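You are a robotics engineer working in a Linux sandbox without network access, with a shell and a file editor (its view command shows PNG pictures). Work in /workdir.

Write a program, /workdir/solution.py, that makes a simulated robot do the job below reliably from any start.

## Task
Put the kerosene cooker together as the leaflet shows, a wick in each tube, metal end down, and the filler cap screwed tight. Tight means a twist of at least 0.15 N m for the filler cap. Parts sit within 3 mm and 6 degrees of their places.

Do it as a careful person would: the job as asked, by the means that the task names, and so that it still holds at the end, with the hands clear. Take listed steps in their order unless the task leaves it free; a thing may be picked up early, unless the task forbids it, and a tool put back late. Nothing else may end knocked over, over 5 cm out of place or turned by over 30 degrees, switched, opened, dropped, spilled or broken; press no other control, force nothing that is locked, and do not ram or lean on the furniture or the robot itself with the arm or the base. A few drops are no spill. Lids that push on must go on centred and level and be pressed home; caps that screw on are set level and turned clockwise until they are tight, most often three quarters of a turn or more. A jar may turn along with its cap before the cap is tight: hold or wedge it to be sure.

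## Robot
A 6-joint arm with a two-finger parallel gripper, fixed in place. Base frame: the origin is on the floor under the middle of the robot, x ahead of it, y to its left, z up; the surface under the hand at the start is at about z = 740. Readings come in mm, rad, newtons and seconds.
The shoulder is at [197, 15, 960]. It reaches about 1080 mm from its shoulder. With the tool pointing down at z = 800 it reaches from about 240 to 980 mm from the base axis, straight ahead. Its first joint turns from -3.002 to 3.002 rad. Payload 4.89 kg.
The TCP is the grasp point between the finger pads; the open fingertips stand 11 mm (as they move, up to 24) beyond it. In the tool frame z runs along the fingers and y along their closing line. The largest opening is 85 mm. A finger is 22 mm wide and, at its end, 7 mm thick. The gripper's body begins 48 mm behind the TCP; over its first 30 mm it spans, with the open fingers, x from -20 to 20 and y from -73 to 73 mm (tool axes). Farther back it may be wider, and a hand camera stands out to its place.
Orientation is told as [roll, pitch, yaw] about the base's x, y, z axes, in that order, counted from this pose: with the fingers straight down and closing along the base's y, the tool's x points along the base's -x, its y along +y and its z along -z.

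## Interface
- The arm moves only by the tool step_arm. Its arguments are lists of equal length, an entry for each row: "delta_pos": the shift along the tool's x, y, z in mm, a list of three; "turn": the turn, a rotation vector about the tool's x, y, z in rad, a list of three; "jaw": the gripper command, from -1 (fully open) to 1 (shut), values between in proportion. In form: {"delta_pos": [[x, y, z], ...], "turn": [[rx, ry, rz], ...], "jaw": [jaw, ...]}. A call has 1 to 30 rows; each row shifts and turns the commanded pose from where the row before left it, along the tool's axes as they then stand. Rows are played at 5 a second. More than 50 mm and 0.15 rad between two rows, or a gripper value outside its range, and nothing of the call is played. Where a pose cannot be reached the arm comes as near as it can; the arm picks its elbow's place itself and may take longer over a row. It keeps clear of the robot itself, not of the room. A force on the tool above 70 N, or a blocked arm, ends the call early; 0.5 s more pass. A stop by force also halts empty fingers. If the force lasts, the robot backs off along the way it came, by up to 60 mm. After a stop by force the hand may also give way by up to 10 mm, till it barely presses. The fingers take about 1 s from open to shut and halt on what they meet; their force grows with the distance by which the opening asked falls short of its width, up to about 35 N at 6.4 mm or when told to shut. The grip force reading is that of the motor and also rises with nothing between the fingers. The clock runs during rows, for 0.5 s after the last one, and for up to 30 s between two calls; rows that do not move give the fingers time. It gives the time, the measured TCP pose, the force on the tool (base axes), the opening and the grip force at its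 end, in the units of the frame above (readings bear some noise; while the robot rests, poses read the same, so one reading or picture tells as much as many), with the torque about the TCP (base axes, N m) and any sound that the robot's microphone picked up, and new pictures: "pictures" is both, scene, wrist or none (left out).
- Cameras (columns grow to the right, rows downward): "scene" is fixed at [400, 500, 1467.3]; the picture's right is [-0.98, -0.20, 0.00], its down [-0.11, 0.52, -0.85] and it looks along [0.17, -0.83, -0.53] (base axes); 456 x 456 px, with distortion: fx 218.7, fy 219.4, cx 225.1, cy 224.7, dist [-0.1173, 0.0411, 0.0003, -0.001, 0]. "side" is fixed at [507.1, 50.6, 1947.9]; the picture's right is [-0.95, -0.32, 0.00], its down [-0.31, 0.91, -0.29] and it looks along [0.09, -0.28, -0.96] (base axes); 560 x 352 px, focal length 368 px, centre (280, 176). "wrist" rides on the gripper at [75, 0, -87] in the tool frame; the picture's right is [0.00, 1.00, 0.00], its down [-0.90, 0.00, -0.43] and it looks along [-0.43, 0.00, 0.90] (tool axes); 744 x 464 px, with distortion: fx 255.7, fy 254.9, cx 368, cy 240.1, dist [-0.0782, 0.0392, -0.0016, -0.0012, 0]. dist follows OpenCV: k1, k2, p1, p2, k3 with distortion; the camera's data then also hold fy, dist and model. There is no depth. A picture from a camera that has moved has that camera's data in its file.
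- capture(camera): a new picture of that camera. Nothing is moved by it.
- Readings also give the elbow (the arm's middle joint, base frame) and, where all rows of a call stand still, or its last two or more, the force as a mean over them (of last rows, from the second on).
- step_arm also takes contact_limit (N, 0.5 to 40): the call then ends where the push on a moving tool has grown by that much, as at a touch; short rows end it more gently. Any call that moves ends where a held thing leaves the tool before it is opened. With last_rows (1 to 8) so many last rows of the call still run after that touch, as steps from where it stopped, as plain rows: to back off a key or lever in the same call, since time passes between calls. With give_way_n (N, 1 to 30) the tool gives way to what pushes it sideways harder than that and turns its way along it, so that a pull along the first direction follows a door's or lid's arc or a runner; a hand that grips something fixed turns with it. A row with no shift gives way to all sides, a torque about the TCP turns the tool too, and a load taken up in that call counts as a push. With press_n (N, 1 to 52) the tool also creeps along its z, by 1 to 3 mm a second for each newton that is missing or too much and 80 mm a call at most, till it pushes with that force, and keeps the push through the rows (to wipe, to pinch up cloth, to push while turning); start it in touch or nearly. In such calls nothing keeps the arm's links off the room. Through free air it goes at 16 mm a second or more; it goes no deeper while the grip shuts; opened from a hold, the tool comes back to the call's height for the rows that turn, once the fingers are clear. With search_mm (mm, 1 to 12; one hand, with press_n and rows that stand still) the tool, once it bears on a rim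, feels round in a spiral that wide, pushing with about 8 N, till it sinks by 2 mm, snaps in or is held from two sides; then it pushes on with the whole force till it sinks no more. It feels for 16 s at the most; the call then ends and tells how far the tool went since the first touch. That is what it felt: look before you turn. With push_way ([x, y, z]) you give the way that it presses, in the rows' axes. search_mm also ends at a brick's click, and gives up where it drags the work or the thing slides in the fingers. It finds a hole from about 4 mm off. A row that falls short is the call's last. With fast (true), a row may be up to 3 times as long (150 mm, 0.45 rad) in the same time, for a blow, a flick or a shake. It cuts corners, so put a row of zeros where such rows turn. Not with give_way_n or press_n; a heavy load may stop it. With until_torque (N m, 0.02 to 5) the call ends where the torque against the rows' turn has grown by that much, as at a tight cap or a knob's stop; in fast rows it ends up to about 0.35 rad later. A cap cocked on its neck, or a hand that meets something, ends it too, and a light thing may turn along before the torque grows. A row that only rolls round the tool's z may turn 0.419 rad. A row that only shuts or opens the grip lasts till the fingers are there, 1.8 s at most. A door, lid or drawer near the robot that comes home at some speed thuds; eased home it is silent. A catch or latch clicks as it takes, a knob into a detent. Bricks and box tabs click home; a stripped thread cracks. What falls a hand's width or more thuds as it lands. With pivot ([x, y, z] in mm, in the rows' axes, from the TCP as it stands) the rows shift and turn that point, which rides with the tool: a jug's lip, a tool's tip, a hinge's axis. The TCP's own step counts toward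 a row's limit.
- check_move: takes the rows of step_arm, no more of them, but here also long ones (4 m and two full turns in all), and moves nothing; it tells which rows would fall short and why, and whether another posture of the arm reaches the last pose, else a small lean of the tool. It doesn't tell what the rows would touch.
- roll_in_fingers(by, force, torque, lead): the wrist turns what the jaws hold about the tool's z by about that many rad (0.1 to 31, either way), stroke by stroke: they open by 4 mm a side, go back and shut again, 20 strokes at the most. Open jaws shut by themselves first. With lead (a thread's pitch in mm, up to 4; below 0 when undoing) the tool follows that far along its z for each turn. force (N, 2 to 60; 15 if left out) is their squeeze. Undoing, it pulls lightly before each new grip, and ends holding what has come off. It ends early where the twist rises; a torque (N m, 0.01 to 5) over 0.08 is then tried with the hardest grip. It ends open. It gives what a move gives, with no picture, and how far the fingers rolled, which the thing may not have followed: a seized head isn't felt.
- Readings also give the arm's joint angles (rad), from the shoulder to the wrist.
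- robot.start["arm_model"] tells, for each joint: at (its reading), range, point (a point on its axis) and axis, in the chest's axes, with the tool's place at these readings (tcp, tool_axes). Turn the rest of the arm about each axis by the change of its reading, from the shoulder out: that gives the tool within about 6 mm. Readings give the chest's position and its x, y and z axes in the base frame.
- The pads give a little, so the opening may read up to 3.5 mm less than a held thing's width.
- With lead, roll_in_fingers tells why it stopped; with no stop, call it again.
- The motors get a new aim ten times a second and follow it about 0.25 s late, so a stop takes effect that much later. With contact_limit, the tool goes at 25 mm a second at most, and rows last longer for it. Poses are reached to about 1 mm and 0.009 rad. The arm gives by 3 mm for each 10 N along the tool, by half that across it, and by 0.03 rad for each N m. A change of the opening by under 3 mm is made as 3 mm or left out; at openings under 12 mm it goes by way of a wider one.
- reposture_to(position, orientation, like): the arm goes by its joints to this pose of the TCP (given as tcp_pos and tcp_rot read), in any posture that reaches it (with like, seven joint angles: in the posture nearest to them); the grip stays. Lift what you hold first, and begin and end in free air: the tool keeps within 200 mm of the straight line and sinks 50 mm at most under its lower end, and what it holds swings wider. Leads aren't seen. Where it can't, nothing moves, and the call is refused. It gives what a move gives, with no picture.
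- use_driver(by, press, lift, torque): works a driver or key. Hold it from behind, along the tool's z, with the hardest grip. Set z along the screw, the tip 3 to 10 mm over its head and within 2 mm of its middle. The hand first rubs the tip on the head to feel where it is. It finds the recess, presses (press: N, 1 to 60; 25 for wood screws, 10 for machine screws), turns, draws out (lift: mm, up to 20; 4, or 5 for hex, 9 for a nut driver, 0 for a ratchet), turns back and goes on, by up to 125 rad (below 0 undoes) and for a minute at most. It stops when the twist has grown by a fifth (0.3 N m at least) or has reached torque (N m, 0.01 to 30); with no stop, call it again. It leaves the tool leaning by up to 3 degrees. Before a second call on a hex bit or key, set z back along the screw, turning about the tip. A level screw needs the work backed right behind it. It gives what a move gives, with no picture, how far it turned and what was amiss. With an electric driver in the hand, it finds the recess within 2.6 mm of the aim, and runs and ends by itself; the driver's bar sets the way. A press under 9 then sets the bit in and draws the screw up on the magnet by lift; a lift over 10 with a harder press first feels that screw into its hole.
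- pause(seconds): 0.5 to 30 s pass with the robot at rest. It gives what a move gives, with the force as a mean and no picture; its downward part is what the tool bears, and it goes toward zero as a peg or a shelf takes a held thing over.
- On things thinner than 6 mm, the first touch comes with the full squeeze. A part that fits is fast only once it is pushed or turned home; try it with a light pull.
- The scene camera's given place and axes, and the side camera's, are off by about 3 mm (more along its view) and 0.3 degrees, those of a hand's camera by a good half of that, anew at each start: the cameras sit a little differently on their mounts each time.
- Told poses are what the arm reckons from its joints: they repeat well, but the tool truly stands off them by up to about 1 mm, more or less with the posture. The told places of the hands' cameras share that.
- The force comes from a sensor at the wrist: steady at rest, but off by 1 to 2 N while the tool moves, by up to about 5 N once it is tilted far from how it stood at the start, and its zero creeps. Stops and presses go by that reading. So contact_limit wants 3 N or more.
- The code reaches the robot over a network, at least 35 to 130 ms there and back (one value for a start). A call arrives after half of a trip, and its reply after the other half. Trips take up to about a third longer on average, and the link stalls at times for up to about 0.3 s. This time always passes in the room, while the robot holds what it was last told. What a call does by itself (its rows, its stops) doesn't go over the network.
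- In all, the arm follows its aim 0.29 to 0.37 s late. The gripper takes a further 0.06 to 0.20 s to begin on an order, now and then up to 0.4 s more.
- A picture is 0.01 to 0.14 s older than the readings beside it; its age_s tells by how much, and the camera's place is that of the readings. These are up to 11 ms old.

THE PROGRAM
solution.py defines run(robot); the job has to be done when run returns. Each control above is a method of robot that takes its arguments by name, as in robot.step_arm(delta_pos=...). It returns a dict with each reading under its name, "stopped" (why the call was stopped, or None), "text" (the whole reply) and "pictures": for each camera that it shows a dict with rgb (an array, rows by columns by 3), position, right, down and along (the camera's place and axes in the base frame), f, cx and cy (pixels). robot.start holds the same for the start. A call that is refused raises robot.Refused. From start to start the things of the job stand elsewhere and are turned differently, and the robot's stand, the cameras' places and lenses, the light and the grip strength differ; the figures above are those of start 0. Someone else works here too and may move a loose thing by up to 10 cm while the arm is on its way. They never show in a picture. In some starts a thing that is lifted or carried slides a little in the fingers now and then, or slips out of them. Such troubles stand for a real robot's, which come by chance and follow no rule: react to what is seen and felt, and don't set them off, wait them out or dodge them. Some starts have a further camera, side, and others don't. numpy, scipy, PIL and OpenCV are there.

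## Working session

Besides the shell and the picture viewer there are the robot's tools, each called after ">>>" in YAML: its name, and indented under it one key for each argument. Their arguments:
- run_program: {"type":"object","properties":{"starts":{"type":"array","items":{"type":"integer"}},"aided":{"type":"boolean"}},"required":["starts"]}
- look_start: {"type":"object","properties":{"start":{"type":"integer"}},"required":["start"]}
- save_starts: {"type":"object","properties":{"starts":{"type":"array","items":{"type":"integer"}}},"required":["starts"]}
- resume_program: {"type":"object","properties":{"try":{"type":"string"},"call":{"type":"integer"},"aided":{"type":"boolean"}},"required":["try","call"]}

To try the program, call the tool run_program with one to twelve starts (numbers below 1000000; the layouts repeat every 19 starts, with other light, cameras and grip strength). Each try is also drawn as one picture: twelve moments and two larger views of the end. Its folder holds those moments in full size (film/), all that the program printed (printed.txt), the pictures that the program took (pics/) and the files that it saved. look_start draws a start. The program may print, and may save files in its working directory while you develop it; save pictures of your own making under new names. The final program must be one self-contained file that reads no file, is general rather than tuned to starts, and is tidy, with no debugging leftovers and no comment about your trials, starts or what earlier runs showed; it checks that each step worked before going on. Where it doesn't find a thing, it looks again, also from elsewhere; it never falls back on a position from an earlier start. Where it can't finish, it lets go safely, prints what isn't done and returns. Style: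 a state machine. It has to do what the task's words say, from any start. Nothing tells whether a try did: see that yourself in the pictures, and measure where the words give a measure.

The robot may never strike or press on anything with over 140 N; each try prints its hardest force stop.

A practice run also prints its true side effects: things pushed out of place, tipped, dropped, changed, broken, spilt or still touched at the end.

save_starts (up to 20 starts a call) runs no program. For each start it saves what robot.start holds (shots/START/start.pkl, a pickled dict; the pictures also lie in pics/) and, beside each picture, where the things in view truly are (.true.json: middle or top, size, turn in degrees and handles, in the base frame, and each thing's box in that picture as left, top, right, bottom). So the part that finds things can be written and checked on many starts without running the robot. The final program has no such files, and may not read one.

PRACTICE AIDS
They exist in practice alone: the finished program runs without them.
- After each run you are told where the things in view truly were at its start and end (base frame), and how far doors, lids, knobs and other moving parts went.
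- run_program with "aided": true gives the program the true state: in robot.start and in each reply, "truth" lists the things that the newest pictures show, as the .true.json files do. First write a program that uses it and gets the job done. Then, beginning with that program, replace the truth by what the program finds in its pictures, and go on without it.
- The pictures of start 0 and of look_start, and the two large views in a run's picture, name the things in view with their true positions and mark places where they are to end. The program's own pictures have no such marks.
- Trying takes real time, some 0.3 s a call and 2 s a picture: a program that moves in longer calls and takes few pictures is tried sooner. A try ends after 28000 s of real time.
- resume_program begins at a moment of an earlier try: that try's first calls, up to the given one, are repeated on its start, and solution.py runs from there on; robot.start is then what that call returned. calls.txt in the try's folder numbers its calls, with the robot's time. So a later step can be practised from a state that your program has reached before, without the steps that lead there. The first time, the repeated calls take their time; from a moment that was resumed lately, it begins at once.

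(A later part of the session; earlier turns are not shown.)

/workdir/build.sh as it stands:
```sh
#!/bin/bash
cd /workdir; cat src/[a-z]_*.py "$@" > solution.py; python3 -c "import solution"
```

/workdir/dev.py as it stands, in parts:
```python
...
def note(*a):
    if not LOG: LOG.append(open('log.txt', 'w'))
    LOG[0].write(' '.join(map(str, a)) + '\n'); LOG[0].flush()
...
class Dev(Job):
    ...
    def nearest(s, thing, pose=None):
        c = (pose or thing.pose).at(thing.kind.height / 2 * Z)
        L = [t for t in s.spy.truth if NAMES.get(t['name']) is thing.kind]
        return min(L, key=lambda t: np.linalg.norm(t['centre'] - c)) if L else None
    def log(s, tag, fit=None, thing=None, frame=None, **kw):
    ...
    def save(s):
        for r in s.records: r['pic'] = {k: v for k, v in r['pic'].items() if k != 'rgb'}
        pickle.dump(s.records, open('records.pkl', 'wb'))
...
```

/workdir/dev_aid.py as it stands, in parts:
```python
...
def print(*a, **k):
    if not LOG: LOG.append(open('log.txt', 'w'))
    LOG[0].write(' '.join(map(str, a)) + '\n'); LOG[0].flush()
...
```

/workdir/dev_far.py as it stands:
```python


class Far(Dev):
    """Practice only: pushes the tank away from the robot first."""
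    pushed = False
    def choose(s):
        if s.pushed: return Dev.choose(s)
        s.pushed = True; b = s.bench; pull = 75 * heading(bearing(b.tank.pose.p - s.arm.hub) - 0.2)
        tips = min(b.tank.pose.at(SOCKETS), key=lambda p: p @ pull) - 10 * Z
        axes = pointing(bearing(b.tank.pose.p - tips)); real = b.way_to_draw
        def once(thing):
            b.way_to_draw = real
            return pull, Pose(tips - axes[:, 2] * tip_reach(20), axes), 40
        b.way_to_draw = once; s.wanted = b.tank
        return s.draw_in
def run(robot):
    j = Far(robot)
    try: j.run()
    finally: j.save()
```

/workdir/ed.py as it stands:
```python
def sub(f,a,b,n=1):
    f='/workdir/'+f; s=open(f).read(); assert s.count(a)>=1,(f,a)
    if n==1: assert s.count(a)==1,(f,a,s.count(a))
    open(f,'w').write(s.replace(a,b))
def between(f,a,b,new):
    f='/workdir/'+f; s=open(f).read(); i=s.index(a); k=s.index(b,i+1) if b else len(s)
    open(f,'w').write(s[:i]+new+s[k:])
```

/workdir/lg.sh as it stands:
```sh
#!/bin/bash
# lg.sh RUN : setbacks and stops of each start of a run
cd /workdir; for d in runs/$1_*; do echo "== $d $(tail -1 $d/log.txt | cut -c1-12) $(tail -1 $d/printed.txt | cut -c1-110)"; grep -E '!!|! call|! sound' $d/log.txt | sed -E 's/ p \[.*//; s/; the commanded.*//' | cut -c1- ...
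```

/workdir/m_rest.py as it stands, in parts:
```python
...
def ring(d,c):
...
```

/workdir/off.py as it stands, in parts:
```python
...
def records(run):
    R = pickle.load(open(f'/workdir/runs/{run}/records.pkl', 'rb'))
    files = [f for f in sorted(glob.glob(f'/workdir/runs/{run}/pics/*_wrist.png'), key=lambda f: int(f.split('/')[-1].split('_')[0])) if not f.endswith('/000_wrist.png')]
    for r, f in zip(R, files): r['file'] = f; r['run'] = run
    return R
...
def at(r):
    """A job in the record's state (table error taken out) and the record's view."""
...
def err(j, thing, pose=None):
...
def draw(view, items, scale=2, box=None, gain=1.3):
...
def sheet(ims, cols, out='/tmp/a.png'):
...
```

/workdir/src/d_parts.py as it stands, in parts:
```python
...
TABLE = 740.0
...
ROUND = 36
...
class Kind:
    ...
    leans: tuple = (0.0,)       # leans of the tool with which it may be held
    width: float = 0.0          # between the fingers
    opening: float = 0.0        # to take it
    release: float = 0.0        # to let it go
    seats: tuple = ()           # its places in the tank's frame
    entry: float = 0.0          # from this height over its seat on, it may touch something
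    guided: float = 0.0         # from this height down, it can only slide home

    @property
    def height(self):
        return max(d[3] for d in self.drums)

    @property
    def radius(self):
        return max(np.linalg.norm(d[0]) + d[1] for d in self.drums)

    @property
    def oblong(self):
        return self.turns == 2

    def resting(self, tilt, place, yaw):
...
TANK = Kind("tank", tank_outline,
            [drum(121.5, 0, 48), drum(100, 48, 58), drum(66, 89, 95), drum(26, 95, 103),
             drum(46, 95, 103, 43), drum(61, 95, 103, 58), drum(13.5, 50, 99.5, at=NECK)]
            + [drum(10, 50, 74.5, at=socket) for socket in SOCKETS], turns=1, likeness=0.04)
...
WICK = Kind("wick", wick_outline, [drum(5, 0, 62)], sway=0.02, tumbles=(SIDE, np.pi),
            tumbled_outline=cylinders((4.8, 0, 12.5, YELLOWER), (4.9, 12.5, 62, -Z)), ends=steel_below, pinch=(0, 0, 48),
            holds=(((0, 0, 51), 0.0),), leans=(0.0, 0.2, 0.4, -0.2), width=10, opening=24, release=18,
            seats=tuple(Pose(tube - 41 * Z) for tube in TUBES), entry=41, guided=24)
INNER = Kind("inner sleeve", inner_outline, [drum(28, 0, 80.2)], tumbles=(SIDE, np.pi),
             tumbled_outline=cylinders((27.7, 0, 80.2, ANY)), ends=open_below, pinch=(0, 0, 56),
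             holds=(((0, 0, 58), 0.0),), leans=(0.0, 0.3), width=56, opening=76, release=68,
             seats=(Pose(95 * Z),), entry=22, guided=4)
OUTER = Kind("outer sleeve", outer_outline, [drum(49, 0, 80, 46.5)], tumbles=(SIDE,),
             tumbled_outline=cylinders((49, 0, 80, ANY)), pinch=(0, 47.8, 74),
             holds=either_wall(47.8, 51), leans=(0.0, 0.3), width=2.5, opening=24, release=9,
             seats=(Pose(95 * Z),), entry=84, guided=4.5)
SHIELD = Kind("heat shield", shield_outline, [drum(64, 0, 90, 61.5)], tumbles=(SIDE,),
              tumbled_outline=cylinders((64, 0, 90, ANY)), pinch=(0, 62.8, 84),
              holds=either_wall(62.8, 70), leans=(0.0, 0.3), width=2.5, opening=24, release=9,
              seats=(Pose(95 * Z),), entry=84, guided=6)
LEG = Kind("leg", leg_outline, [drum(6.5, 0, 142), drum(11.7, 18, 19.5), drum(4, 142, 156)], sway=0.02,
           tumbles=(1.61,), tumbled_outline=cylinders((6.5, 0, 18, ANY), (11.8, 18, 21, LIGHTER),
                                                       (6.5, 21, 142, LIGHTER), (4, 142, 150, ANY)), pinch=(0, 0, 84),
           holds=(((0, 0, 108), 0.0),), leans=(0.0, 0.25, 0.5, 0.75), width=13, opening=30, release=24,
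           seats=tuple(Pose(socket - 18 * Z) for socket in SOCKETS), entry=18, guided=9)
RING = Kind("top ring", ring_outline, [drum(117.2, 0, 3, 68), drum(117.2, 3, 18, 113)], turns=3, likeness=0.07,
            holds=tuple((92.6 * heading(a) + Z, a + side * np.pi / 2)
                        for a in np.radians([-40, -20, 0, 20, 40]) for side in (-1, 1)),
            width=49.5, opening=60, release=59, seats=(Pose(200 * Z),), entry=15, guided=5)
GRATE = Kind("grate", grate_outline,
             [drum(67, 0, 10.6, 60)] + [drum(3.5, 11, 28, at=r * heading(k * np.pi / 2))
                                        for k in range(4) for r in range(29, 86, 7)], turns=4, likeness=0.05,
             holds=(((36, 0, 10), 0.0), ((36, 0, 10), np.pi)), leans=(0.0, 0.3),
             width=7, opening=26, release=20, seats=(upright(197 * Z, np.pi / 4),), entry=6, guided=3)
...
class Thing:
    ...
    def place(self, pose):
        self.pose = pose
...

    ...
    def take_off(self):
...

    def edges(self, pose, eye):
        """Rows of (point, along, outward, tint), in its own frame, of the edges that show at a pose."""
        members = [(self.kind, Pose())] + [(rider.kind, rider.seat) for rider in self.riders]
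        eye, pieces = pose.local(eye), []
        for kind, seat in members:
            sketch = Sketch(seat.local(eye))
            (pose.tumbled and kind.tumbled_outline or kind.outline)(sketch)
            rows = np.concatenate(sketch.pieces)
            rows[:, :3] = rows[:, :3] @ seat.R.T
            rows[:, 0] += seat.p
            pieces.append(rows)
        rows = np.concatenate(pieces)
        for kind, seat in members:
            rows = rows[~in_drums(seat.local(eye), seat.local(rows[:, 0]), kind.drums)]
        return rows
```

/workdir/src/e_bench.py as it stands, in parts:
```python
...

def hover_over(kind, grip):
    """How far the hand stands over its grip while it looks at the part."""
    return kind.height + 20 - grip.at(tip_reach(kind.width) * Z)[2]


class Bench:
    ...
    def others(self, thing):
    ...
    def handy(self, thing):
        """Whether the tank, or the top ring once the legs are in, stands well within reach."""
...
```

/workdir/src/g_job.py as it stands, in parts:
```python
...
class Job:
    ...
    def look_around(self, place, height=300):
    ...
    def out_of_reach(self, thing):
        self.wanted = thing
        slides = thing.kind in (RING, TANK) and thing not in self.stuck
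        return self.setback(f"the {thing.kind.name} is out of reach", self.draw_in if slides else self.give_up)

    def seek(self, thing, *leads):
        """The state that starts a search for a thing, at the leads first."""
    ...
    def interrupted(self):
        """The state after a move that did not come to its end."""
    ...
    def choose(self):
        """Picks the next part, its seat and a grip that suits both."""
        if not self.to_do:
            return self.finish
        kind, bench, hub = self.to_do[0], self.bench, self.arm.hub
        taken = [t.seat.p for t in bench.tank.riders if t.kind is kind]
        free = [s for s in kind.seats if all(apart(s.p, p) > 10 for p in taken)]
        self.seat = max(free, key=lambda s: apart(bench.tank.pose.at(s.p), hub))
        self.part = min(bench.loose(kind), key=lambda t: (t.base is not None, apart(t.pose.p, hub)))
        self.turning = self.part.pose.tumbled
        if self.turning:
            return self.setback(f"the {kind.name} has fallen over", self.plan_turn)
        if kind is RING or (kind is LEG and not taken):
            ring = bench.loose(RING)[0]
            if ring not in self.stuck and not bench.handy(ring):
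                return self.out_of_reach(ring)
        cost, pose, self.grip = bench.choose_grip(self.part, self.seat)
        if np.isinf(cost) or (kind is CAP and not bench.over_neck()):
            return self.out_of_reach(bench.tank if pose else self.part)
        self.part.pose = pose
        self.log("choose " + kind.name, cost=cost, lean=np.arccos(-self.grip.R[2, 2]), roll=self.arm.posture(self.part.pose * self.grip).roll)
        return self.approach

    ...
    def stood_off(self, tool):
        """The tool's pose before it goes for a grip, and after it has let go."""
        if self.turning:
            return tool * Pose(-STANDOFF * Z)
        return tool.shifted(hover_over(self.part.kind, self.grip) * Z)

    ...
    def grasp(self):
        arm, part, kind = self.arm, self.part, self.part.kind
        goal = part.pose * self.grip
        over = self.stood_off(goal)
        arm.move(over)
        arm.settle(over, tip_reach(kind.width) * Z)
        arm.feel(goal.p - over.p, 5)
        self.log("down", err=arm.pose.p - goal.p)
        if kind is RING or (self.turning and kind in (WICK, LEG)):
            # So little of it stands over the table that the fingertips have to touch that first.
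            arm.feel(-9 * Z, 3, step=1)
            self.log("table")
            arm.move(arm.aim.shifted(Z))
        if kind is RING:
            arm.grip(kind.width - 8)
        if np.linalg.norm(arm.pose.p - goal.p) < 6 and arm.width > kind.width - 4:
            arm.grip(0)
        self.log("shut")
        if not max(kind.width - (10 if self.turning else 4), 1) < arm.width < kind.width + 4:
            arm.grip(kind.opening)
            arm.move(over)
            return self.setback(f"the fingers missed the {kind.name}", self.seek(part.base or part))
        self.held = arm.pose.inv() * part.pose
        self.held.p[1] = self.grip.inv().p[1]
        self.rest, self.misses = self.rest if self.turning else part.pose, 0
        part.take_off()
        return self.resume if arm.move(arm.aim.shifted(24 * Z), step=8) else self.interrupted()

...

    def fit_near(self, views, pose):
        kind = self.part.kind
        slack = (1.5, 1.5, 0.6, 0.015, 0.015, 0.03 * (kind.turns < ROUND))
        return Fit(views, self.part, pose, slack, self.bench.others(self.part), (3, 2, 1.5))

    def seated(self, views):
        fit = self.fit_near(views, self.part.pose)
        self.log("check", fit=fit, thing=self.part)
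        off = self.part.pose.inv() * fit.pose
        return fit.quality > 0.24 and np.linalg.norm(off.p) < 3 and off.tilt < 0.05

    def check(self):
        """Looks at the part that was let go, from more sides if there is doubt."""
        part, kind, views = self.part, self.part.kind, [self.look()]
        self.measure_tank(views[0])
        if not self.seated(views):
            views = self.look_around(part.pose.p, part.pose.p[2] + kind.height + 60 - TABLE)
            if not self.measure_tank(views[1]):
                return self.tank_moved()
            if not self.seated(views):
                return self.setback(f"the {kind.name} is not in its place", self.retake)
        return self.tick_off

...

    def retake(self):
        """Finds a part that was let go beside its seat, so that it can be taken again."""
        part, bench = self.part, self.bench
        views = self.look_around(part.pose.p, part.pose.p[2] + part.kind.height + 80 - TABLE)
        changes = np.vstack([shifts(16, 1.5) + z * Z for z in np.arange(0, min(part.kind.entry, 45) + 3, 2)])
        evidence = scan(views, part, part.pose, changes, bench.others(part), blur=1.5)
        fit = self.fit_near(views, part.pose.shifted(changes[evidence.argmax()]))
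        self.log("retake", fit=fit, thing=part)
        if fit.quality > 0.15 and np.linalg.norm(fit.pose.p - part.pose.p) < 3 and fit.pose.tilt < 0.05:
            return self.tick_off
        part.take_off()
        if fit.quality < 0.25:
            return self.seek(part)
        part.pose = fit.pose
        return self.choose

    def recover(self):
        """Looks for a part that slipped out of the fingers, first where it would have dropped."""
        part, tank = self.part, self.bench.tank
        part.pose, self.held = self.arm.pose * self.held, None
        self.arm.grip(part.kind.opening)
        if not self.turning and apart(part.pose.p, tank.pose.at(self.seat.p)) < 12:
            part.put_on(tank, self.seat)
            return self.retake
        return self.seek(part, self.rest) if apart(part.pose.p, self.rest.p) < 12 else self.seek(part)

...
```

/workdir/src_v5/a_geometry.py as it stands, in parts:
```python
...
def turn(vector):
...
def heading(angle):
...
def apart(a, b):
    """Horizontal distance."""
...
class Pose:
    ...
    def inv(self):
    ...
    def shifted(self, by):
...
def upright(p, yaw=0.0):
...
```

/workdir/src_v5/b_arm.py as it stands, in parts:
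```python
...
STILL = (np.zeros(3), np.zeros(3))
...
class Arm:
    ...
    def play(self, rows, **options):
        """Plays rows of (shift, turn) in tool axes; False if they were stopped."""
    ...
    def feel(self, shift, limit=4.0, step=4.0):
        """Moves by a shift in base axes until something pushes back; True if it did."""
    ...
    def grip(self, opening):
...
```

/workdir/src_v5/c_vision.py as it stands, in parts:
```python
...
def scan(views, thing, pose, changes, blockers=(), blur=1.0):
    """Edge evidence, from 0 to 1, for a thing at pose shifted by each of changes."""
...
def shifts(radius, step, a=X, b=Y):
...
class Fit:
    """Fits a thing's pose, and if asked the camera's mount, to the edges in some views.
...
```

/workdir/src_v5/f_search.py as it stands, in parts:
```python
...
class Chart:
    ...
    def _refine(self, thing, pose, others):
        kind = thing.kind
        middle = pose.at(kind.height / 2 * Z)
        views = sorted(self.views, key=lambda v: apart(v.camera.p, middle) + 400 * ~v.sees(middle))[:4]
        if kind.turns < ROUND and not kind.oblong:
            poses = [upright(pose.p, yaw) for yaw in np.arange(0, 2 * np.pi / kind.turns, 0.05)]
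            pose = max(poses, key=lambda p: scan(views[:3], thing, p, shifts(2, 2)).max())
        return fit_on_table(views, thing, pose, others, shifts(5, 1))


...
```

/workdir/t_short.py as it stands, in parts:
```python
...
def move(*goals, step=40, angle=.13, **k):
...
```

>>> run_program:
  starts: [122,124,130,121]
  aided: true

```text
start 122: the program ran to its end; ended at 1036 s after 447 calls; force stops 0; side effects: none; picture: runs/023_start122/film.png
truly, at the start (base frame, mm): stove tank middle [839.0, -223.0, 791.0], turned 148.0 degrees; stove wick middle [805.0, 67.0, 777.0], turned -129.0 degrees; stove wick middle [783.0, 41.0, 777.0], turned -129.0 degrees; stove wick middle [762.0, 15.0, 777.0], turned -129.0 degrees; stove wick middle [697.0, -64.0, 777.0], turned -129.0 degrees; inner burner sleeve middle [614.0, -304.0, 782.0], turned -39.0 degrees; outer burner sleeve middle [514.0, -354.0, 780.0], turned -45.0 degrees; heat shield middle [411.0, -461.0, 785.0], turned -115.0 degrees; stove leg middle [950.0, 181.0, 828.0], turned -136.0 degrees; stove leg middle [918.0, 150.0, 828.0], turned -136.0 degrees; stove leg middle [886.0, 119.0, 828.0], turned -136.0 degrees; top ring middle [1077.0, 12.0, 749.0], turned 166.0 degrees; pot grate middle [612.0, -626.0, 754.0], turned -4.0 degrees; fuel strainer middle [661.0, -118.0, 754.0], turned -44.0 degrees; filler cap middle [625.0, -177.0, 748.0], turned -43.0 degrees; wick holder middle [751.0, 2.0, 753.0], turned -129.0 degrees
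truly, at the end (base frame, mm): stove tank middle [822.0, -219.0, 791.0], turned 156.0 degrees; inner burner sleeve middle [822.0, -220.0, 877.0], turned -43.0 degrees; outer burner sleeve middle [822.0, -220.0, 875.0], turned -17.0 degrees; heat shield middle [823.0, -219.0, 880.0], turned -77.0 degrees; stove leg middle [761.0, -140.0, 875.0], turned -171.0 degrees; stove leg middle [781.0, -311.0, 875.0], turned -121.0 degrees; stove leg middle [927.0, -207.0, 876.0], turned 127.0 degrees; top ring middle [811.0, -227.0, 950.0], turned 31.0 degrees; pot grate middle [612.0, -626.0, 754.0], turned -4.0 degrees; fuel strainer middle [861.0, -130.0, 828.0], turned -42.0 degrees; filler cap middle [861.0, -130.0, 839.0], turned 3.0 degrees
Stopped: the top ring could not be found. Not put in: top ring, grate.

start 124: the program ran to its end; ended at 895 s after 385 calls; force stops 0; side effects: none; picture: runs/023_start124/film.png
truly, at the start (base frame, mm): stove tank middle [767.0, -389.0, 791.0], turned -129.0 degrees; stove wick middle [805.0, -44.0, 777.0], turned -139.0 degrees; stove wick middle [779.0, -66.0, 777.0], turned -139.0 degrees; stove wick middle [753.0, -88.0, 777.0], turned -139.0 degrees; stove wick middle [728.0, -111.0, 777.0], turned -139.0 degrees; stove wick middle [702.0, -133.0, 777.0], turned -139.0 degrees; stove wick middle [677.0, -155.0, 777.0], turned -139.0 degrees; inner burner sleeve middle [637.0, -551.0, 782.0], turned -125.0 degrees; outer burner sleeve middle [438.0, -462.0, 780.0], turned -11.0 degrees; heat shield middle [324.0, -574.0, 785.0], turned -42.0 degrees; stove leg middle [899.0, 70.0, 828.0], turned -129.0 degrees; stove leg middle [870.0, 35.0, 828.0], turned -129.0 degrees; stove leg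 middle [842.0, 0.0, 828.0], turned -129.0 degrees; top ring middle [998.0, -126.0, 749.0], turned -44.0 degrees; pot grate middle [517.0, -684.0, 754.0], turned -102.0 degrees; fuel strainer middle [560.0, -420.0, 754.0], turned -138.0 degrees
truly, at the end (base frame, mm): stove tank middle [799.0, -422.0, 791.0], turned -145.0 degrees; stove wick middle [796.0, -387.0, 826.0], turned 155.0 degrees; stove wick middle [802.0, -458.0, 826.0], turned -155.0 degrees; inner burner sleeve middle [799.0, -422.0, 877.0], turned -111.0 degrees; outer burner sleeve middle [799.0, -421.0, 875.0], turned 19.0 degrees; heat shield middle [799.0, -421.0, 880.0], turned -7.0 degrees; stove leg middle [699.0, -431.0, 875.0], turned -136.0 degrees; stove leg middle [841.0, -331.0, 875.0], turned 105.0 degrees; stove leg middle [857.0, -503.0, 875.0], turned -116.0 degrees; top ring middle [800.0, -421.0, 949.0], turned -25.0 degrees; pot grate middle [800.0, -421.0, 951.0], turned -12.0 degrees; fuel strainer middle [743.0, -341.0, 828.0], turned -138.0 degrees; filler cap middle [742.0, -342.0, 839.0], turned 83.0 degrees; leaflet middle [1096.0, -531.0, 873.0], turned -134.0 degrees; wick holder middle [741.0, -100.0, 753.0], turned -139.0 degrees
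The cooker is put together and its filler cap is tight.

start 130: the program ran to its end; ended at 911 s after 406 calls; force stops 0; side effects: none; picture: runs/023_start130/film.png
truly, at the start (base frame, mm): stove tank middle [836.0, -297.0, 791.0], turned 124.0 degrees; stove wick middle [824.0, -49.0, 777.0], turned -137.0 degrees; stove wick middle [799.0, -72.0, 777.0], turned -137.0 degrees; stove wick middle [774.0, -95.0, 777.0], turned -137.0 degrees; stove wick middle [749.0, -118.0, 777.0], turned -137.0 degrees; stove wick middle [724.0, -141.0, 777.0], turned -137.0 degrees; stove wick middle [699.0, -164.0, 777.0], turned -137.0 degrees; inner burner sleeve middle [681.0, -551.0, 782.0], turned 111.0 degrees; outer burner sleeve middle [509.0, -387.0, 780.0], turned 30.0 degrees; heat shield middle [407.0, -552.0, 785.0], turned -126.0 degrees; stove leg middle [959.0, 124.0, 828.0], turned -126.0 degrees; stove leg middle [933.0, 88.0, 828.0], turned -126.0 degrees; stove leg middle [907.0, 51.0, 828.0], turned -126.0 degrees; top ring middle [1076.0, -50.0, 749.0], turned -48.0 degrees; pot grate middle [613.0, -738.0, 754.0], turned 11.0 degrees; fuel strainer middle [640.0, -407.0, 754.0], turned 47.0 degrees
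truly, at the end (base frame, mm): stove tank middle [760.0, -346.0, 791.0], turned 93.0 degrees; stove wick middle [730.0, -367.0, 826.0], turned 143.0 degrees; stove wick middle [790.0, -327.0, 826.0], turned 104.0 degrees; inner burner sleeve middle [760.0, -346.0, 877.0], turned 125.0 degrees; outer burner sleeve middle [760.0, -347.0, 875.0], turned 52.0 degrees; heat shield middle [760.0, -346.0, 880.0], turned -101.0 degrees; stove leg middle [659.0, -352.0, 875.0], turned -146.0 degrees; stove leg middle [804.0, -257.0, 875.0], turned 104.0 degrees; stove leg middle [814.0, -430.0, 875.0], turned -117.0 degrees; top ring middle [759.0, -346.0, 949.0], turned -27.0 degrees; pot grate middle [758.0, -346.0, 951.0], turned 49.0 degrees; fuel strainer middle [857.0, -341.0, 828.0], turned 90.0 degrees; filler cap middle [857.0, -340.0, 839.0], turned -173.0 degrees; wick holder middle [762.0, -107.0, 753.0], turned -137.0 degrees
The cooker is put together and its filler cap is tight.

start 121: the program ran to its end; ended at 818 s after 372 calls; force stops 0; side effects: none; picture: runs/023_start121/film.png
truly, at the start (base frame, mm): stove tank middle [803.0, -184.0, 791.0], turned 47.0 degrees; stove wick middle [721.0, 47.0, 777.0], turned -137.0 degrees; stove wick middle [696.0, 24.0, 777.0], turned -137.0 degrees; stove wick middle [671.0, 1.0, 777.0], turned -137.0 degrees; stove wick middle [646.0, -22.0, 777.0], turned -137.0 degrees; inner burner sleeve middle [607.0, -332.0, 782.0], turned 159.0 degrees; outer burner sleeve middle [453.0, -264.0, 780.0], turned -48.0 degrees; heat shield middle [294.0, -510.0, 785.0], turned -105.0 degrees; stove leg middle [930.0, 192.0, 828.0], turned -151.0 degrees; stove leg middle [891.0,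 171.0, 828.0], turned -151.0 degrees; stove leg middle [852.0, 149.0, 828.0], turned -151.0 degrees; top ring middle [1048.0, -12.0, 749.0], turned -142.0 degrees; pot grate middle [706.0, -500.0, 754.0], turned 98.0 degrees; fuel strainer middle [619.0, -137.0, 754.0], turned 1.0 degrees; filler cap middle [588.0, -214.0, 748.0], turned -144.0 degrees
truly, at the end (base frame, mm): stove tank middle [844.0, -207.0, 791.0], turned 39.0 degrees; stove wick middle [810.0, -194.0, 826.0], turned 119.0 degrees; stove wick middle [816.0, -230.0, 826.0], turned 159.0 degrees; stove wick middle [838.0, -172.0, 826.0], turned 159.0 degrees; inner burner sleeve middle [844.0, -208.0, 877.0], turned 177.0 degrees; outer burner sleeve middle [844.0, -208.0, 875.0], turned -27.0 degrees; heat shield middle [844.0, -207.0, 880.0], turned -55.0 degrees; stove leg middle [781.0, -130.0, 875.0], turned 179.0 degrees; stove leg middle [808.0, -301.0, 875.0], turned -111.0 degrees; stove leg middle [943.0, -191.0, 875.0], turned -141.0 degrees; top ring middle [844.0, -208.0, 949.0], turned 159.0 degrees; pot grate middle [844.0, -207.0, 951.0], turned 175.0 degrees; fuel strainer middle [906.0, -284.0, 828.0], turned -9.0 degrees; filler cap middle [906.0, -283.0, 839.0], turned -150.0 degrees; leaflet middle [1146.0, -316.0, 873.0], turned -135.0 degrees; wick holder middle [709.0, 36.0, 753.0], turned -137.0 degrees
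The cooker is put together and its filler cap is tight.
```

```bash
cd /workdir; ./lg.sh 023 12; sed -n '/choose top ring/,$p' runs/023_start122/log.txt | cut -c1-215
```

```text
== runs/023_start121  371  816.2  The cooker is put together and its filler cap is tight.
== runs/023_start122  446 1032.1  Stopped: the top ring could not be found. Not put in: top ring, grate.
  55  144.8 !! the tank is out of reach
   ! call 75 step_arm stopped in row 4: the held thing left the tool
  75  200.9 !! the filler cap slipped out
 299  725.7 !! the top ring is out of reach
   ! call 395 step_arm stopped in row 4: the held thing left the tool
 395  935.3 !! the top ring slipped out
== runs/023_start124  384  892.6  The cooker is put together and its filler cap is tight.
 219  539.4 !! the outer sleeve was not where it was seen
== runs/023_start130  405  909.0  The cooker is put together and its filler cap is tight.
  55  145.2 !! the tank is out of reach
 271  643.6 !! the top ring is out of reach
 382  898.5 choose top ring cost 39.85 lean 0.0 roll -1.23
 385  913.1 locate q 0.73 n 211 sx 0.1 d [-0.4  0.1  0. ] r [ 0.  -0.   0.4] | true-fit [ 0.   2.2 -0. ] tilt 0 (0.0) z [740.0, 758.0]
 388  918.2 down p [970.5  47.8 762.2] F [ 0.5 -0.4 -0.4] w 60.8 g 0.0 err [-0.1  0.8  0.2]
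 389  920.2 table p [970.4  47.7 758.5] F [0.3 0.2 0.4] w 60.8 g 0.1
 392  924.6 shut p [970.8  47.9 761.1] F [-0.6  0.3  5.3] w 49.6 g 33.6
 393  926.1 carry cost 11.93 roll 0.75
   ! call 395 step_arm stopped in row 4: the held thing left the tool; the commanded pose is now the measured one
 395  935.3 !! the top ring slipped out p [ 905.2 -182.4  990.6] F [0.7 0.  0.5] w 20.0 g 1.0
 402  949.5 retake q 0.23 n 763 sx 0.1 d [-13.8  -8.7  -0.1] r [-1.1  4.6 -1.3] | true-fit [1.7 3.2 1.1] tilt 11 (4.8) z [917.0, 983.0]
 408  965.0 found leads likeness [0. 0.] tilts [0. 0.]
 424  992.0 found leads likeness [0. 0.] tilts [0. 0.]
 446 1032.1 found leads likeness [0. 0.] tilts [0. 0.]
```

View /workdir/runs/023_start122/film.png

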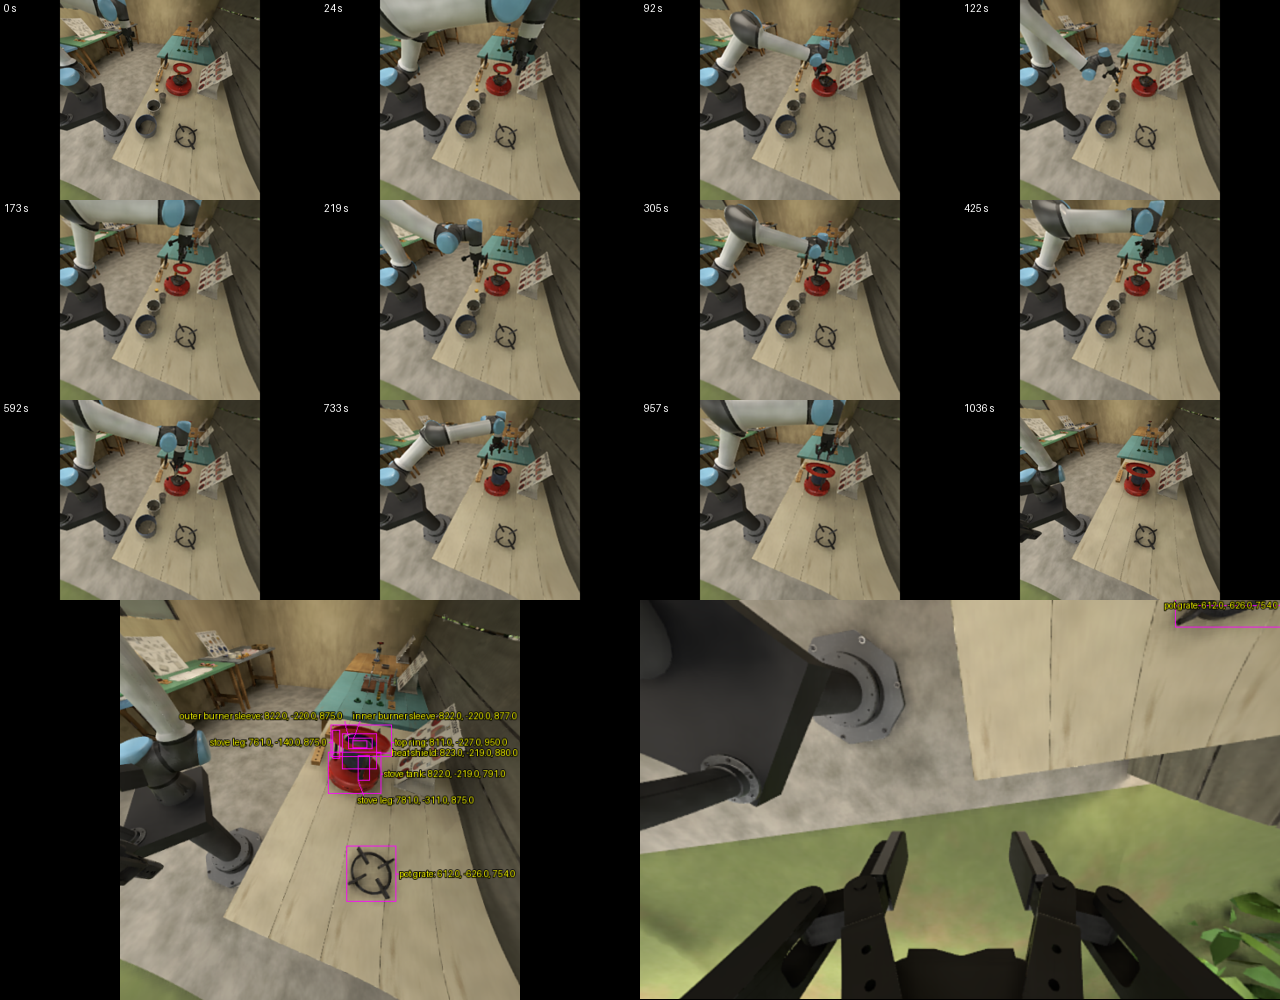

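```bash
cd /workdir && for f in runs/01[3457]_*/log.txt runs/02*/log.txt; do awk -v f=$f '/ shut p/{s=$0; sub(/.* shut p /,"",s); sub(/ F.*/,"",s); t0=$2} /^dropped/{d=1} /slipped out/{if(!d){p=$0; sub(/.*!! the /,"",p); sub(/ F.*/,"",p); printf "%s  from %s  dt %.1f  %s\n", substr(f,6,13), s, $2-t0, p}; d=0}' $f; done; ls -d runs/01[3457]_* runs/02* | wc -l
```

```text
013_start16/l  from [ 543.9 -354.5  827.4]  dt 3.2  outer sleeve slipped out p [ 542.8 -354.4  986.5]
013_start3/lo  from [ 393.  -322.   828.6]  dt 3.5  outer sleeve slipped out p [ 392.3 -321.2 1026.1]
014_start37/l  from [ 315.5 -499.9  837.2]  dt 3.7  heat shield slipped out p [ 314.6 -500.7 1037.9]
014_start37/l  from [ 180.9 -533.4  836.9]  dt 5.7  heat shield slipped out p [ 470.5 -422.5 1037.6]
014_start37/l  from [ 439.2 -438.9  837.3]  dt 1.7  heat shield slipped out p [ 439.3 -438.3  861.2]
015_start53/l  from [632.1 -90.1 769.1]  dt 4.2  filler cap slipped out p [ 654.5 -151.5  960.4]
015_start54/l  from [ 680.5 -551.   818.7]  dt 1.9  inner sleeve slipped out p [ 680.9 -551.   848. ]
015_start54/l  from [ 543.9 -357.3  815.3]  dt 3.2  outer sleeve slipped out p [ 544.  -356.9 1016.3]
022_start112/  from [ 452.7 -516.4  768.4]  dt 3.8  filler cap slipped out p [ 466.1 -471.2  960.2]
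022_start112/  from [ 691.5 -525.3  767.3]  dt 42.2  wick slipped out p [ 573.9 -612.4 1070.2]
022_start118/  from [ 459.1 -340.8  814.5]  dt 3.1  outer sleeve slipped out p [ 459.4 -339.2  976.2]
023_start122/  from [ 626.1 -178.1  768.3]  dt 1.5  filler cap slipped out p [ 625.8 -177.9  791.9]
023_start122/  from [970.8  47.9 761.1]  dt 10.7  top ring slipped out p [ 905.2 -182.4  990.6]
49
```

```bash
cd /workdir && cat > t_ret.py <<'E'
from off import *
R = records('023_start122'); rs = [r for r in R if 396 <= r['n'] <= 402]
print([(r['n'], r['by']) for r in rs])
J = [at(r) for r in rs]; j = J[-1][0]; views = [v for _, v in J]
print(j.nearest(j.part))
sheet([draw(v, [(j.part, j.part.pose, j.bench.others(j.part))], 1) for v in views], 2)
E
python3 t_ret.py
```

```text
[(398, 'look_from'), (400, 'look_from'), (402, 'look_from')]
{'name': 'top ring', 'centre': [811.0, -227.0, 950.0], 'size': [235.0, 235.0, 18.0], 'yaw': 31.0, 'tilt': 11, 'foot_top_z': [917.0, 983.0]}
```

View /tmp/a.png

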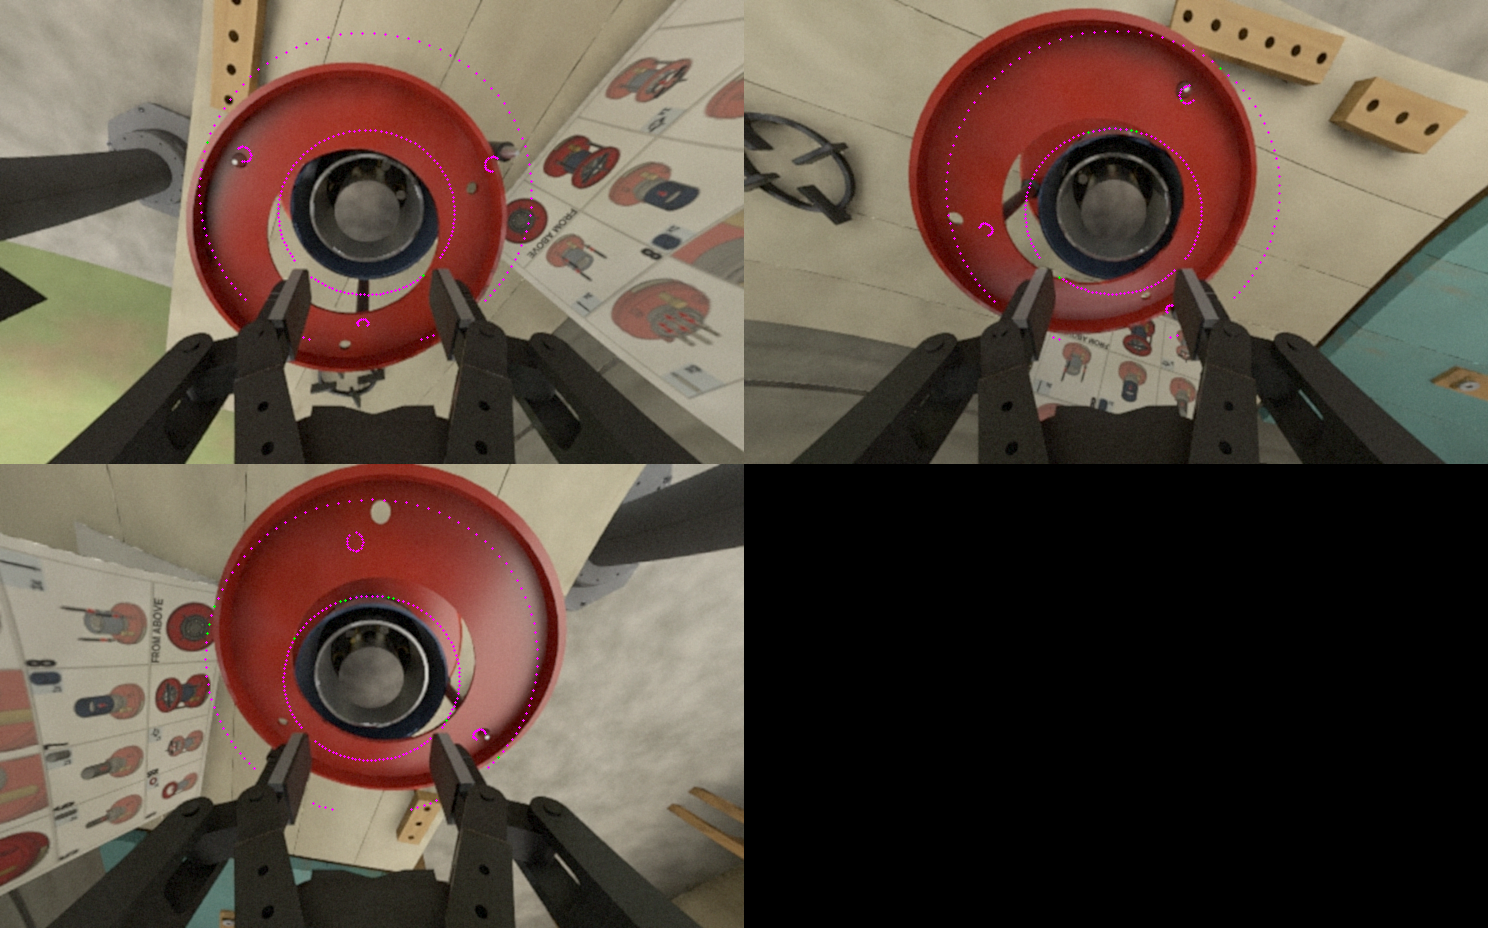

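```bash
cd /workdir && for f in runs/01[45]_*/log.txt runs/02[13]*/log.txt; do sed -n '/choose top ring/,/choose grate/p' $f | awk -v f=$f '/ table p/{z=$0; sub(/\].*/,"",z); n=split(z,a," "); tz=a[n]} / shut p/{s=$0; sub(/\] F.*/,"",s); n=split(s,a," "); sz=a[n]; w=$0; sub(/.* F /,"",w); t0=$2} /in hand/{if(!k){k=1; p=$0; sub(/.* d \[/,"[",p); sub(/\| true-fit.*tilt/,"tilt",p); printf "%s up %.1f F %s dt %.1f %s\n", substr(f,6,12), sz-tz, w, $2-t0, p}}'; done | sed -E 's/ +/ /g'
```

```text
014_start19/ up 2.4 F [-0.6 1.1 3.7] w 50.0 g 37.1 dt 9.2 [-1.8 1.1 0.3] r [-0.7 -0. -0.4] tilt 0 (0.6) z [969.0, 987.0]
014_start21/ up 2.5 F [ 1. -0.2 1.2] w 49.7 g 38.4 dt 8.9 [-0.8 0.5 -0.1] r [-0.6 0. -0.1] tilt 0 (0.9) z [968.0, 989.0]
014_start23/ up 2.2 F [-1. 0.4 6.2] w 49.1 g 39.1 dt 12.5 [-0.1 -0.3 -3.4] r [ 0.2 -0.4 0.6] tilt 0 (0.7) z [969.0, 988.0]
014_start27/ up -0.3 F [ 0.2 -0.2 2.8] w 49.7 g 28.2 dt 9.1 [-0.3 -2.5 -0.4] r [ 0.6 -0.1 -0.3] tilt 0 (0.5) z [968.0, 986.0]
014_start30/ up 2.1 F [ 0. -0.7 3.5] w 49.5 g 24.9 dt 9.4 [-0.5 -0.2 -0.8] r [ 0.3 -0.2 -0.1] tilt 0 (0.3) z [967.0, 988.0]
014_start35/ up 2.4 F [0.1 0.2 1.6] w 49.2 g 24.0 dt 9.6 [-1.3 -0.8 0.3] r [0.6 0.4 0.8] tilt 0 (0.7) z [967.0, 987.0]
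014_start36/ up 2.3 F [0.5 0.3 2.8] w 49.7 g 24.4 dt 9.5 [-0.1 0.7 0.1] r [-0.8 0.4 -0.4] tilt 0 (1.2) z [967.0, 987.0]
014_start37/ up 2.0 F [-0.8 0.8 2.4] w 50.0 g 24.2 dt 9.2 [ 2. -0.1 -0.9] r [ 0.2 -0. 0.2] tilt 1 (0.2) z [965.0, 986.0]
015_start42/ up 2.2 F [-2.2 -1.5 4.8] w 50.4 g 22.3 dt 8.7 [-0.1 2. 0.1] r [-0.7 0.1 -0.1] tilt 0 (0.7) z [968.0, 987.0]
015_start44/ up 2.3 F [-0.2 0.2 1.4] w 49.1 g 27.5 dt 8.4 [-1.2 -0. 0.2] r [-0.9 0.2 -0. ] tilt 0 (1.1) z [966.0, 987.0]
015_start46/ up 2.3 F [-0.9 -0.1 2.5] w 50.0 g 26.3 dt 8.5 [-0.9 1.6 -0.4] r [ 0.1 -0.6 -0.4] tilt 1 (0.6) z [966.0, 987.0]
015_start47/ up 2.1 F [-0.6 -0.9 3.3] w 49.6 g 21.7 dt 8.9 [-1. 0.9 -1.3] r [ 0.4 -0. 0.5] tilt 0 (0.7) z [968.0, 987.0]
015_start51/ up 2.2 F [-1.6 1. 4.7] w 50.3 g 33.7 dt 9.6 [0.3 1.3 0.8] r [ 1. 0.2 -0.5] tilt 1 (1.2) z [966.0, 988.0]
015_start52/ up 2.6 F [-0.4 -0.7 1.6] w 50.0 g 42.5 dt 9.1 [-1.1 -0.9 0.1] r [0.8 0.2 0.5] tilt 0 (0.6) z [968.0, 986.0]
015_start54/ up 2.2 F [-0.4 0.2 3.8] w 49.9 g 29.8 dt 7.9 [ 0.4 -0.4 -1.1] r [ 0.3 -0.3 0.7] tilt 0 (0.5) z [967.0, 987.0]
021_start100 up 2.5 F [-0.6 0. 2.7] w 49.1 g 27.2 dt 9.0 [ 1.7 0.3 -0.8] r [0.1 1.2 0.4] tilt 0 (1.1) z [967.0, 987.0]
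021_start101 up 2.2 F [0.5 0.5 2.7] w 49.7 g 25.0 dt 8.3 [ 1.2 1. -3. ] r [-0. -0.6 0.5] tilt 0 (0.9) z [967.0, 987.0]
021_start102 up 2.0 F [0. 1. 2.8] w 49.9 g 23.5 dt 7.6 [-1.4 1.8 -0.8] r [ 0.1 -0.3 -0.9] tilt 1 (0.4) z [966.0, 987.0]
021_start103 up 2.2 F [-1. 0.7 0.7] w 50.0 g 27.2 dt 8.3 [-0.5 1.2 0.1] r [-0.8 0.1 -0.1] tilt 0 (0.8) z [968.0, 986.0]
021_start104 up 2.0 F [-0.1 -0.5 3.3] w 50.5 g 35.6 dt 8.8 [-0. 0.1 -3.3] r [-0.3 -0.3 -0.1] tilt 0 (0.4) z [967.0, 987.0]
021_start105 up 1.7 F [0.4 0.9 2.1] w 50.5 g 22.2 dt 8.9 [ 1.9 0.8 -0. ] r [-0.7 0.4 0.4] tilt 0 (1.1) z [967.0, 986.0]
021_start106 up 2.2 F [ 0.2 -1. 3.3] w 49.3 g 23.7 dt 8.2 [0.2 0.2 0.7] r [-1. 0.1 0.2] tilt 0 (0.7) z [970.0, 989.0]
021_start107 up 2.4 F [0.4 0.3 3.1] w 49.6 g 34.5 dt 8.4 [ 0.1 -1.9 -0.1] r [0.5 0.2 0.2] tilt 0 (0.6) z [969.0, 988.0]
023_start121 up 2.3 F [ 2.3 -0.5 2.2] w 49.7 g 30.6 dt 8.0 [-1.4 0.1 -3.1] r [ 0. -0.4 -0.3] tilt 0 (0.6) z [968.0, 987.0]
023_start124 up 1.9 F [-1.2 0.3 4.6] w 50.4 g 22.7 dt 9.3 [-0.1 1.2 -2.5] r [ 0.1 -1. -0.4] tilt 1 (1.1) z [967.0, 989.0]
023_start130 up 2.5 F [-1.3 -1.1 3.4] w 49.6 g 41.5 dt 9.7 [-0.7 0.5 0.1] r [0.6 0.3 0.2] tilt 0 (0.5) z [968.0, 987.0]
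```

```bash
cd /workdir && cat >> src/f_search.py <<'E'


def fit_perched(views, thing, pose, others, span):
    """Fits a part that rests on other things, perhaps aslant, within span of a pose."""
    kind = thing.kind
    step = 1.5 + kind.radius / 40
    changes = np.vstack([shifts(span, step) + z * Z for z in np.arange(-2, min(kind.entry, 45) + 12, 1.5 * step)])
    starts = []
    for slant in shifts(0.24, 0.12):
        start = Pose(pose.p, turn(slant) @ pose.R)
        evidence = np.concatenate([scan(views, thing, start, some, others, blur=step)
                                   for some in np.array_split(changes, len(changes) // 1000 + 1)])
        starts.append((evidence.max(), start.shifted(changes[evidence.argmax()])))
    fits = []
    for _, start in sorted(starts, key=lambda pair: -pair[0])[:4]:
        start = Fit(views, thing, start, (4, 4, 4, 0.1, 0.1, 0), others, (9, 6, 4, 3)).pose
        if kind.turns < ROUND:
            start = best_turn(views, thing, start)
        fits.append(Fit(views, thing, start, (2, 2, 2, 0.05, 0.05, 0.05 * (kind.turns < ROUND)), others))
    return max(fits, key=lambda fit: fit.quality)


def best_turn(views, thing, pose):
    """The pose, turned about its axis to agree best with the views."""
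    half = np.pi / thing.kind.turns
    poses = [pose * upright(np.zeros(3), yaw) for yaw in np.arange(-half, half, 0.05)]
    return max(poses, key=lambda p: scan(views, thing, p, shifts(2, 2)).max())
E
python3 - <<'E'
from ed import *
sub('src/f_search.py', """            poses = [upright(pose.p, yaw) for yaw in np.arange(0, 2 * np.pi / kind.turns, 0.05)]
            pose = max(poses, key=lambda p: scan(views[:3], thing, p, shifts(2, 2)).max())
""", """            pose = best_turn(views[:3], thing, pose)
""")
E
./build.sh dev.py; cat > t_ret.py <<'E'
from off import *
R = records('023_start122'); rs = [r for r in R if 396 <= r['n'] <= 402]
J = [at(r) for r in rs]; j = J[-1][0]; views = [v for _, v in J]
print(j.nearest(j.part))
for span in (25, 50, 80):
    t0 = time.process_time()
    fit = fit_perched(views, j.part, j.part.pose, j.bench.others(j.part), span)
    print(span, 'q %.2f' % fit.quality, err(j, j.part, fit.pose), np.degrees(fit.pose.tilt), np.degrees(fit.pose.yaw), '%.0f s' % (time.process_time() - t0))
sheet([draw(v, [(j.part, fit.pose, j.bench.others(j.part))], 1) for v in views[:2]], 2)
E
python3 t_ret.py
```

```text
{'name': 'top ring', 'centre': [811.0, -227.0, 950.0], 'size': [235.0, 235.0, 18.0], 'yaw': 31.0, 'tilt': 11, 'foot_top_z': [917.0, 983.0]}
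25 q 0.74 [-0.7  1.8  0.2] 11.225664679315479 61.130632926802434 2 s
50 q 0.74 [-0.7  1.8  0.2] 11.225664679315479 61.130632926802434 5 s
80 q 0.74 [-0.7  1.8  0.2] 11.225664679315479 61.130632926802434 10 s
```

```bash
cd /workdir && python3 - <<'E'
from ed import *
between('src/g_job.py', '    def retake(self):', '    def recover(self):', '''    def retake(self):
        """Finds a part that was let go or dropped about its seat, so that it can be taken again."""
        part, kind = self.part, self.part.kind
        views = self.look_around(part.pose.p, part.pose.p[2] + kind.height + 80 - TABLE)
        fit = fit_perched(views, part, part.pose, self.bench.others(part), 20 + kind.radius / 2)
        self.log("retake", fit=fit, thing=part)
        if fit.quality > 0.15 and sits_at(fit.pose, part.pose, kind):
            return self.tick_off
        part.take_off()
        if fit.quality < 0.3:
            return self.seek(part)
        part.pose = fit.pose
        return self.choose

''')
between('src/g_job.py', '    def fit_near(self, views, pose):', '    def check(self):', '''    def seated(self, views):
        part = self.part
        slack = (1.5, 1.5, 0.6, 0.015, 0.015, 0.03 * (part.kind.turns < ROUND))
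        fit = Fit(views, part, part.pose, slack, self.bench.others(part), (3, 2, 1.5))
        self.log("check", fit=fit, thing=part)
        return fit.quality > 0.24 and sits_at(fit.pose, part.pose, part.kind)

''')
sub('src/e_bench.py', '''def hover_over(kind, grip):''', '''def sits_at(pose, place, kind):
    """Whether a part at this pose is in its place."""
    off = place.inv() * pose
    return np.linalg.norm(off.p) < 3 and off.tilt < 0.05


def hover_over(kind, grip):''')
sub('src/e_bench.py', "def sits_at(pose, place, kind):", "def sits_at(pose, place):")
sub('src/g_job.py', "sits_at(fit.pose, part.pose, kind)", "sits_at(fit.pose, part.pose)")
sub('src/g_job.py', "sits_at(fit.pose, part.pose, part.kind)", "sits_at(fit.pose, part.pose)")
sub('src/g_job.py', "apart(part.pose.p, tank.pose.at(self.seat.p)) < 12:", "apart(part.pose.p, tank.pose.at(self.seat.p)) < 12 + part.kind.radius / 2:")
sub('src/g_job.py', "if ring not in self.stuck and not bench.handy(ring):", "if ring.on_table and ring not in self.stuck and not bench.handy(ring):")
sub('src/g_job.py', "slides = thing.kind in (RING, TANK) and thing not in self.stuck", "slides = thing.kind in (RING, TANK) and thing.on_table and thing not in self.stuck")
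sub('src/g_job.py', "if kind is RING or (self.turning and kind in (WICK, LEG)):", "if (kind is RING and part.on_table) or (self.turning and kind in (WICK, LEG)):")
sub('src/g_job.py', """        if kind is RING:
            arm.grip(kind.width - 8)
""", """        elif kind is RING:
            arm.feel(-4 * part.pose.R[:, 2], 3, step=1)
        if kind is RING:
            arm.grip(kind.width - 8)
""")
sub('src/g_job.py', "return tool.shifted(hover_over(self.part.kind, self.grip) * Z)", "return tool.shifted(hover_over(self.part.kind, self.grip) * self.part.pose.R[:, 2])")
sub('src/d_parts.py', """    def edges(self, pose, eye):""", """    @property
    def on_table(self):
        return self.pose.p[2] < TABLE + 3

    def edges(self, pose, eye):""")
E
cat > dev_seat.py <<'E'


class Seat(Dev):
    """Practice only: lets the larger parts fall once over their seats."""
    ORDER = [INNER, OUTER, SHIELD, LEG, LEG, LEG, RING, GRATE]
    def __init__(s, robot):
        Dev.__init__(s, robot); s.to_do = list(s.ORDER); s.fallen = [LEG]
        s.rng = np.random.default_rng(int(abs(s.arm.pose.p[0]) * 977) % 100000)
    def aim(s):
        arm, kind = s.arm, s.part.kind
        if kind in s.fallen: return Dev.aim(s)
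        s.fallen.append(kind)
        by = s.rng.uniform(4, 9 if kind in (INNER, OUTER, SHIELD) else 20) * heading(np.array(s.rng.uniform(0, 6.28)))
        arm.move(arm.aim.shifted(by)); arm.grip(kind.opening + 8); arm.play([STILL] * 5); arm.let_slip = True
        note('dropped', kind.name, 'by', by)
        return s.interrupted()
def run(robot):
    j = Seat(robot)
    try: j.run()
    finally: j.save()
E
./build.sh dev.py dev_seat.py
```

```text
(no output)
```

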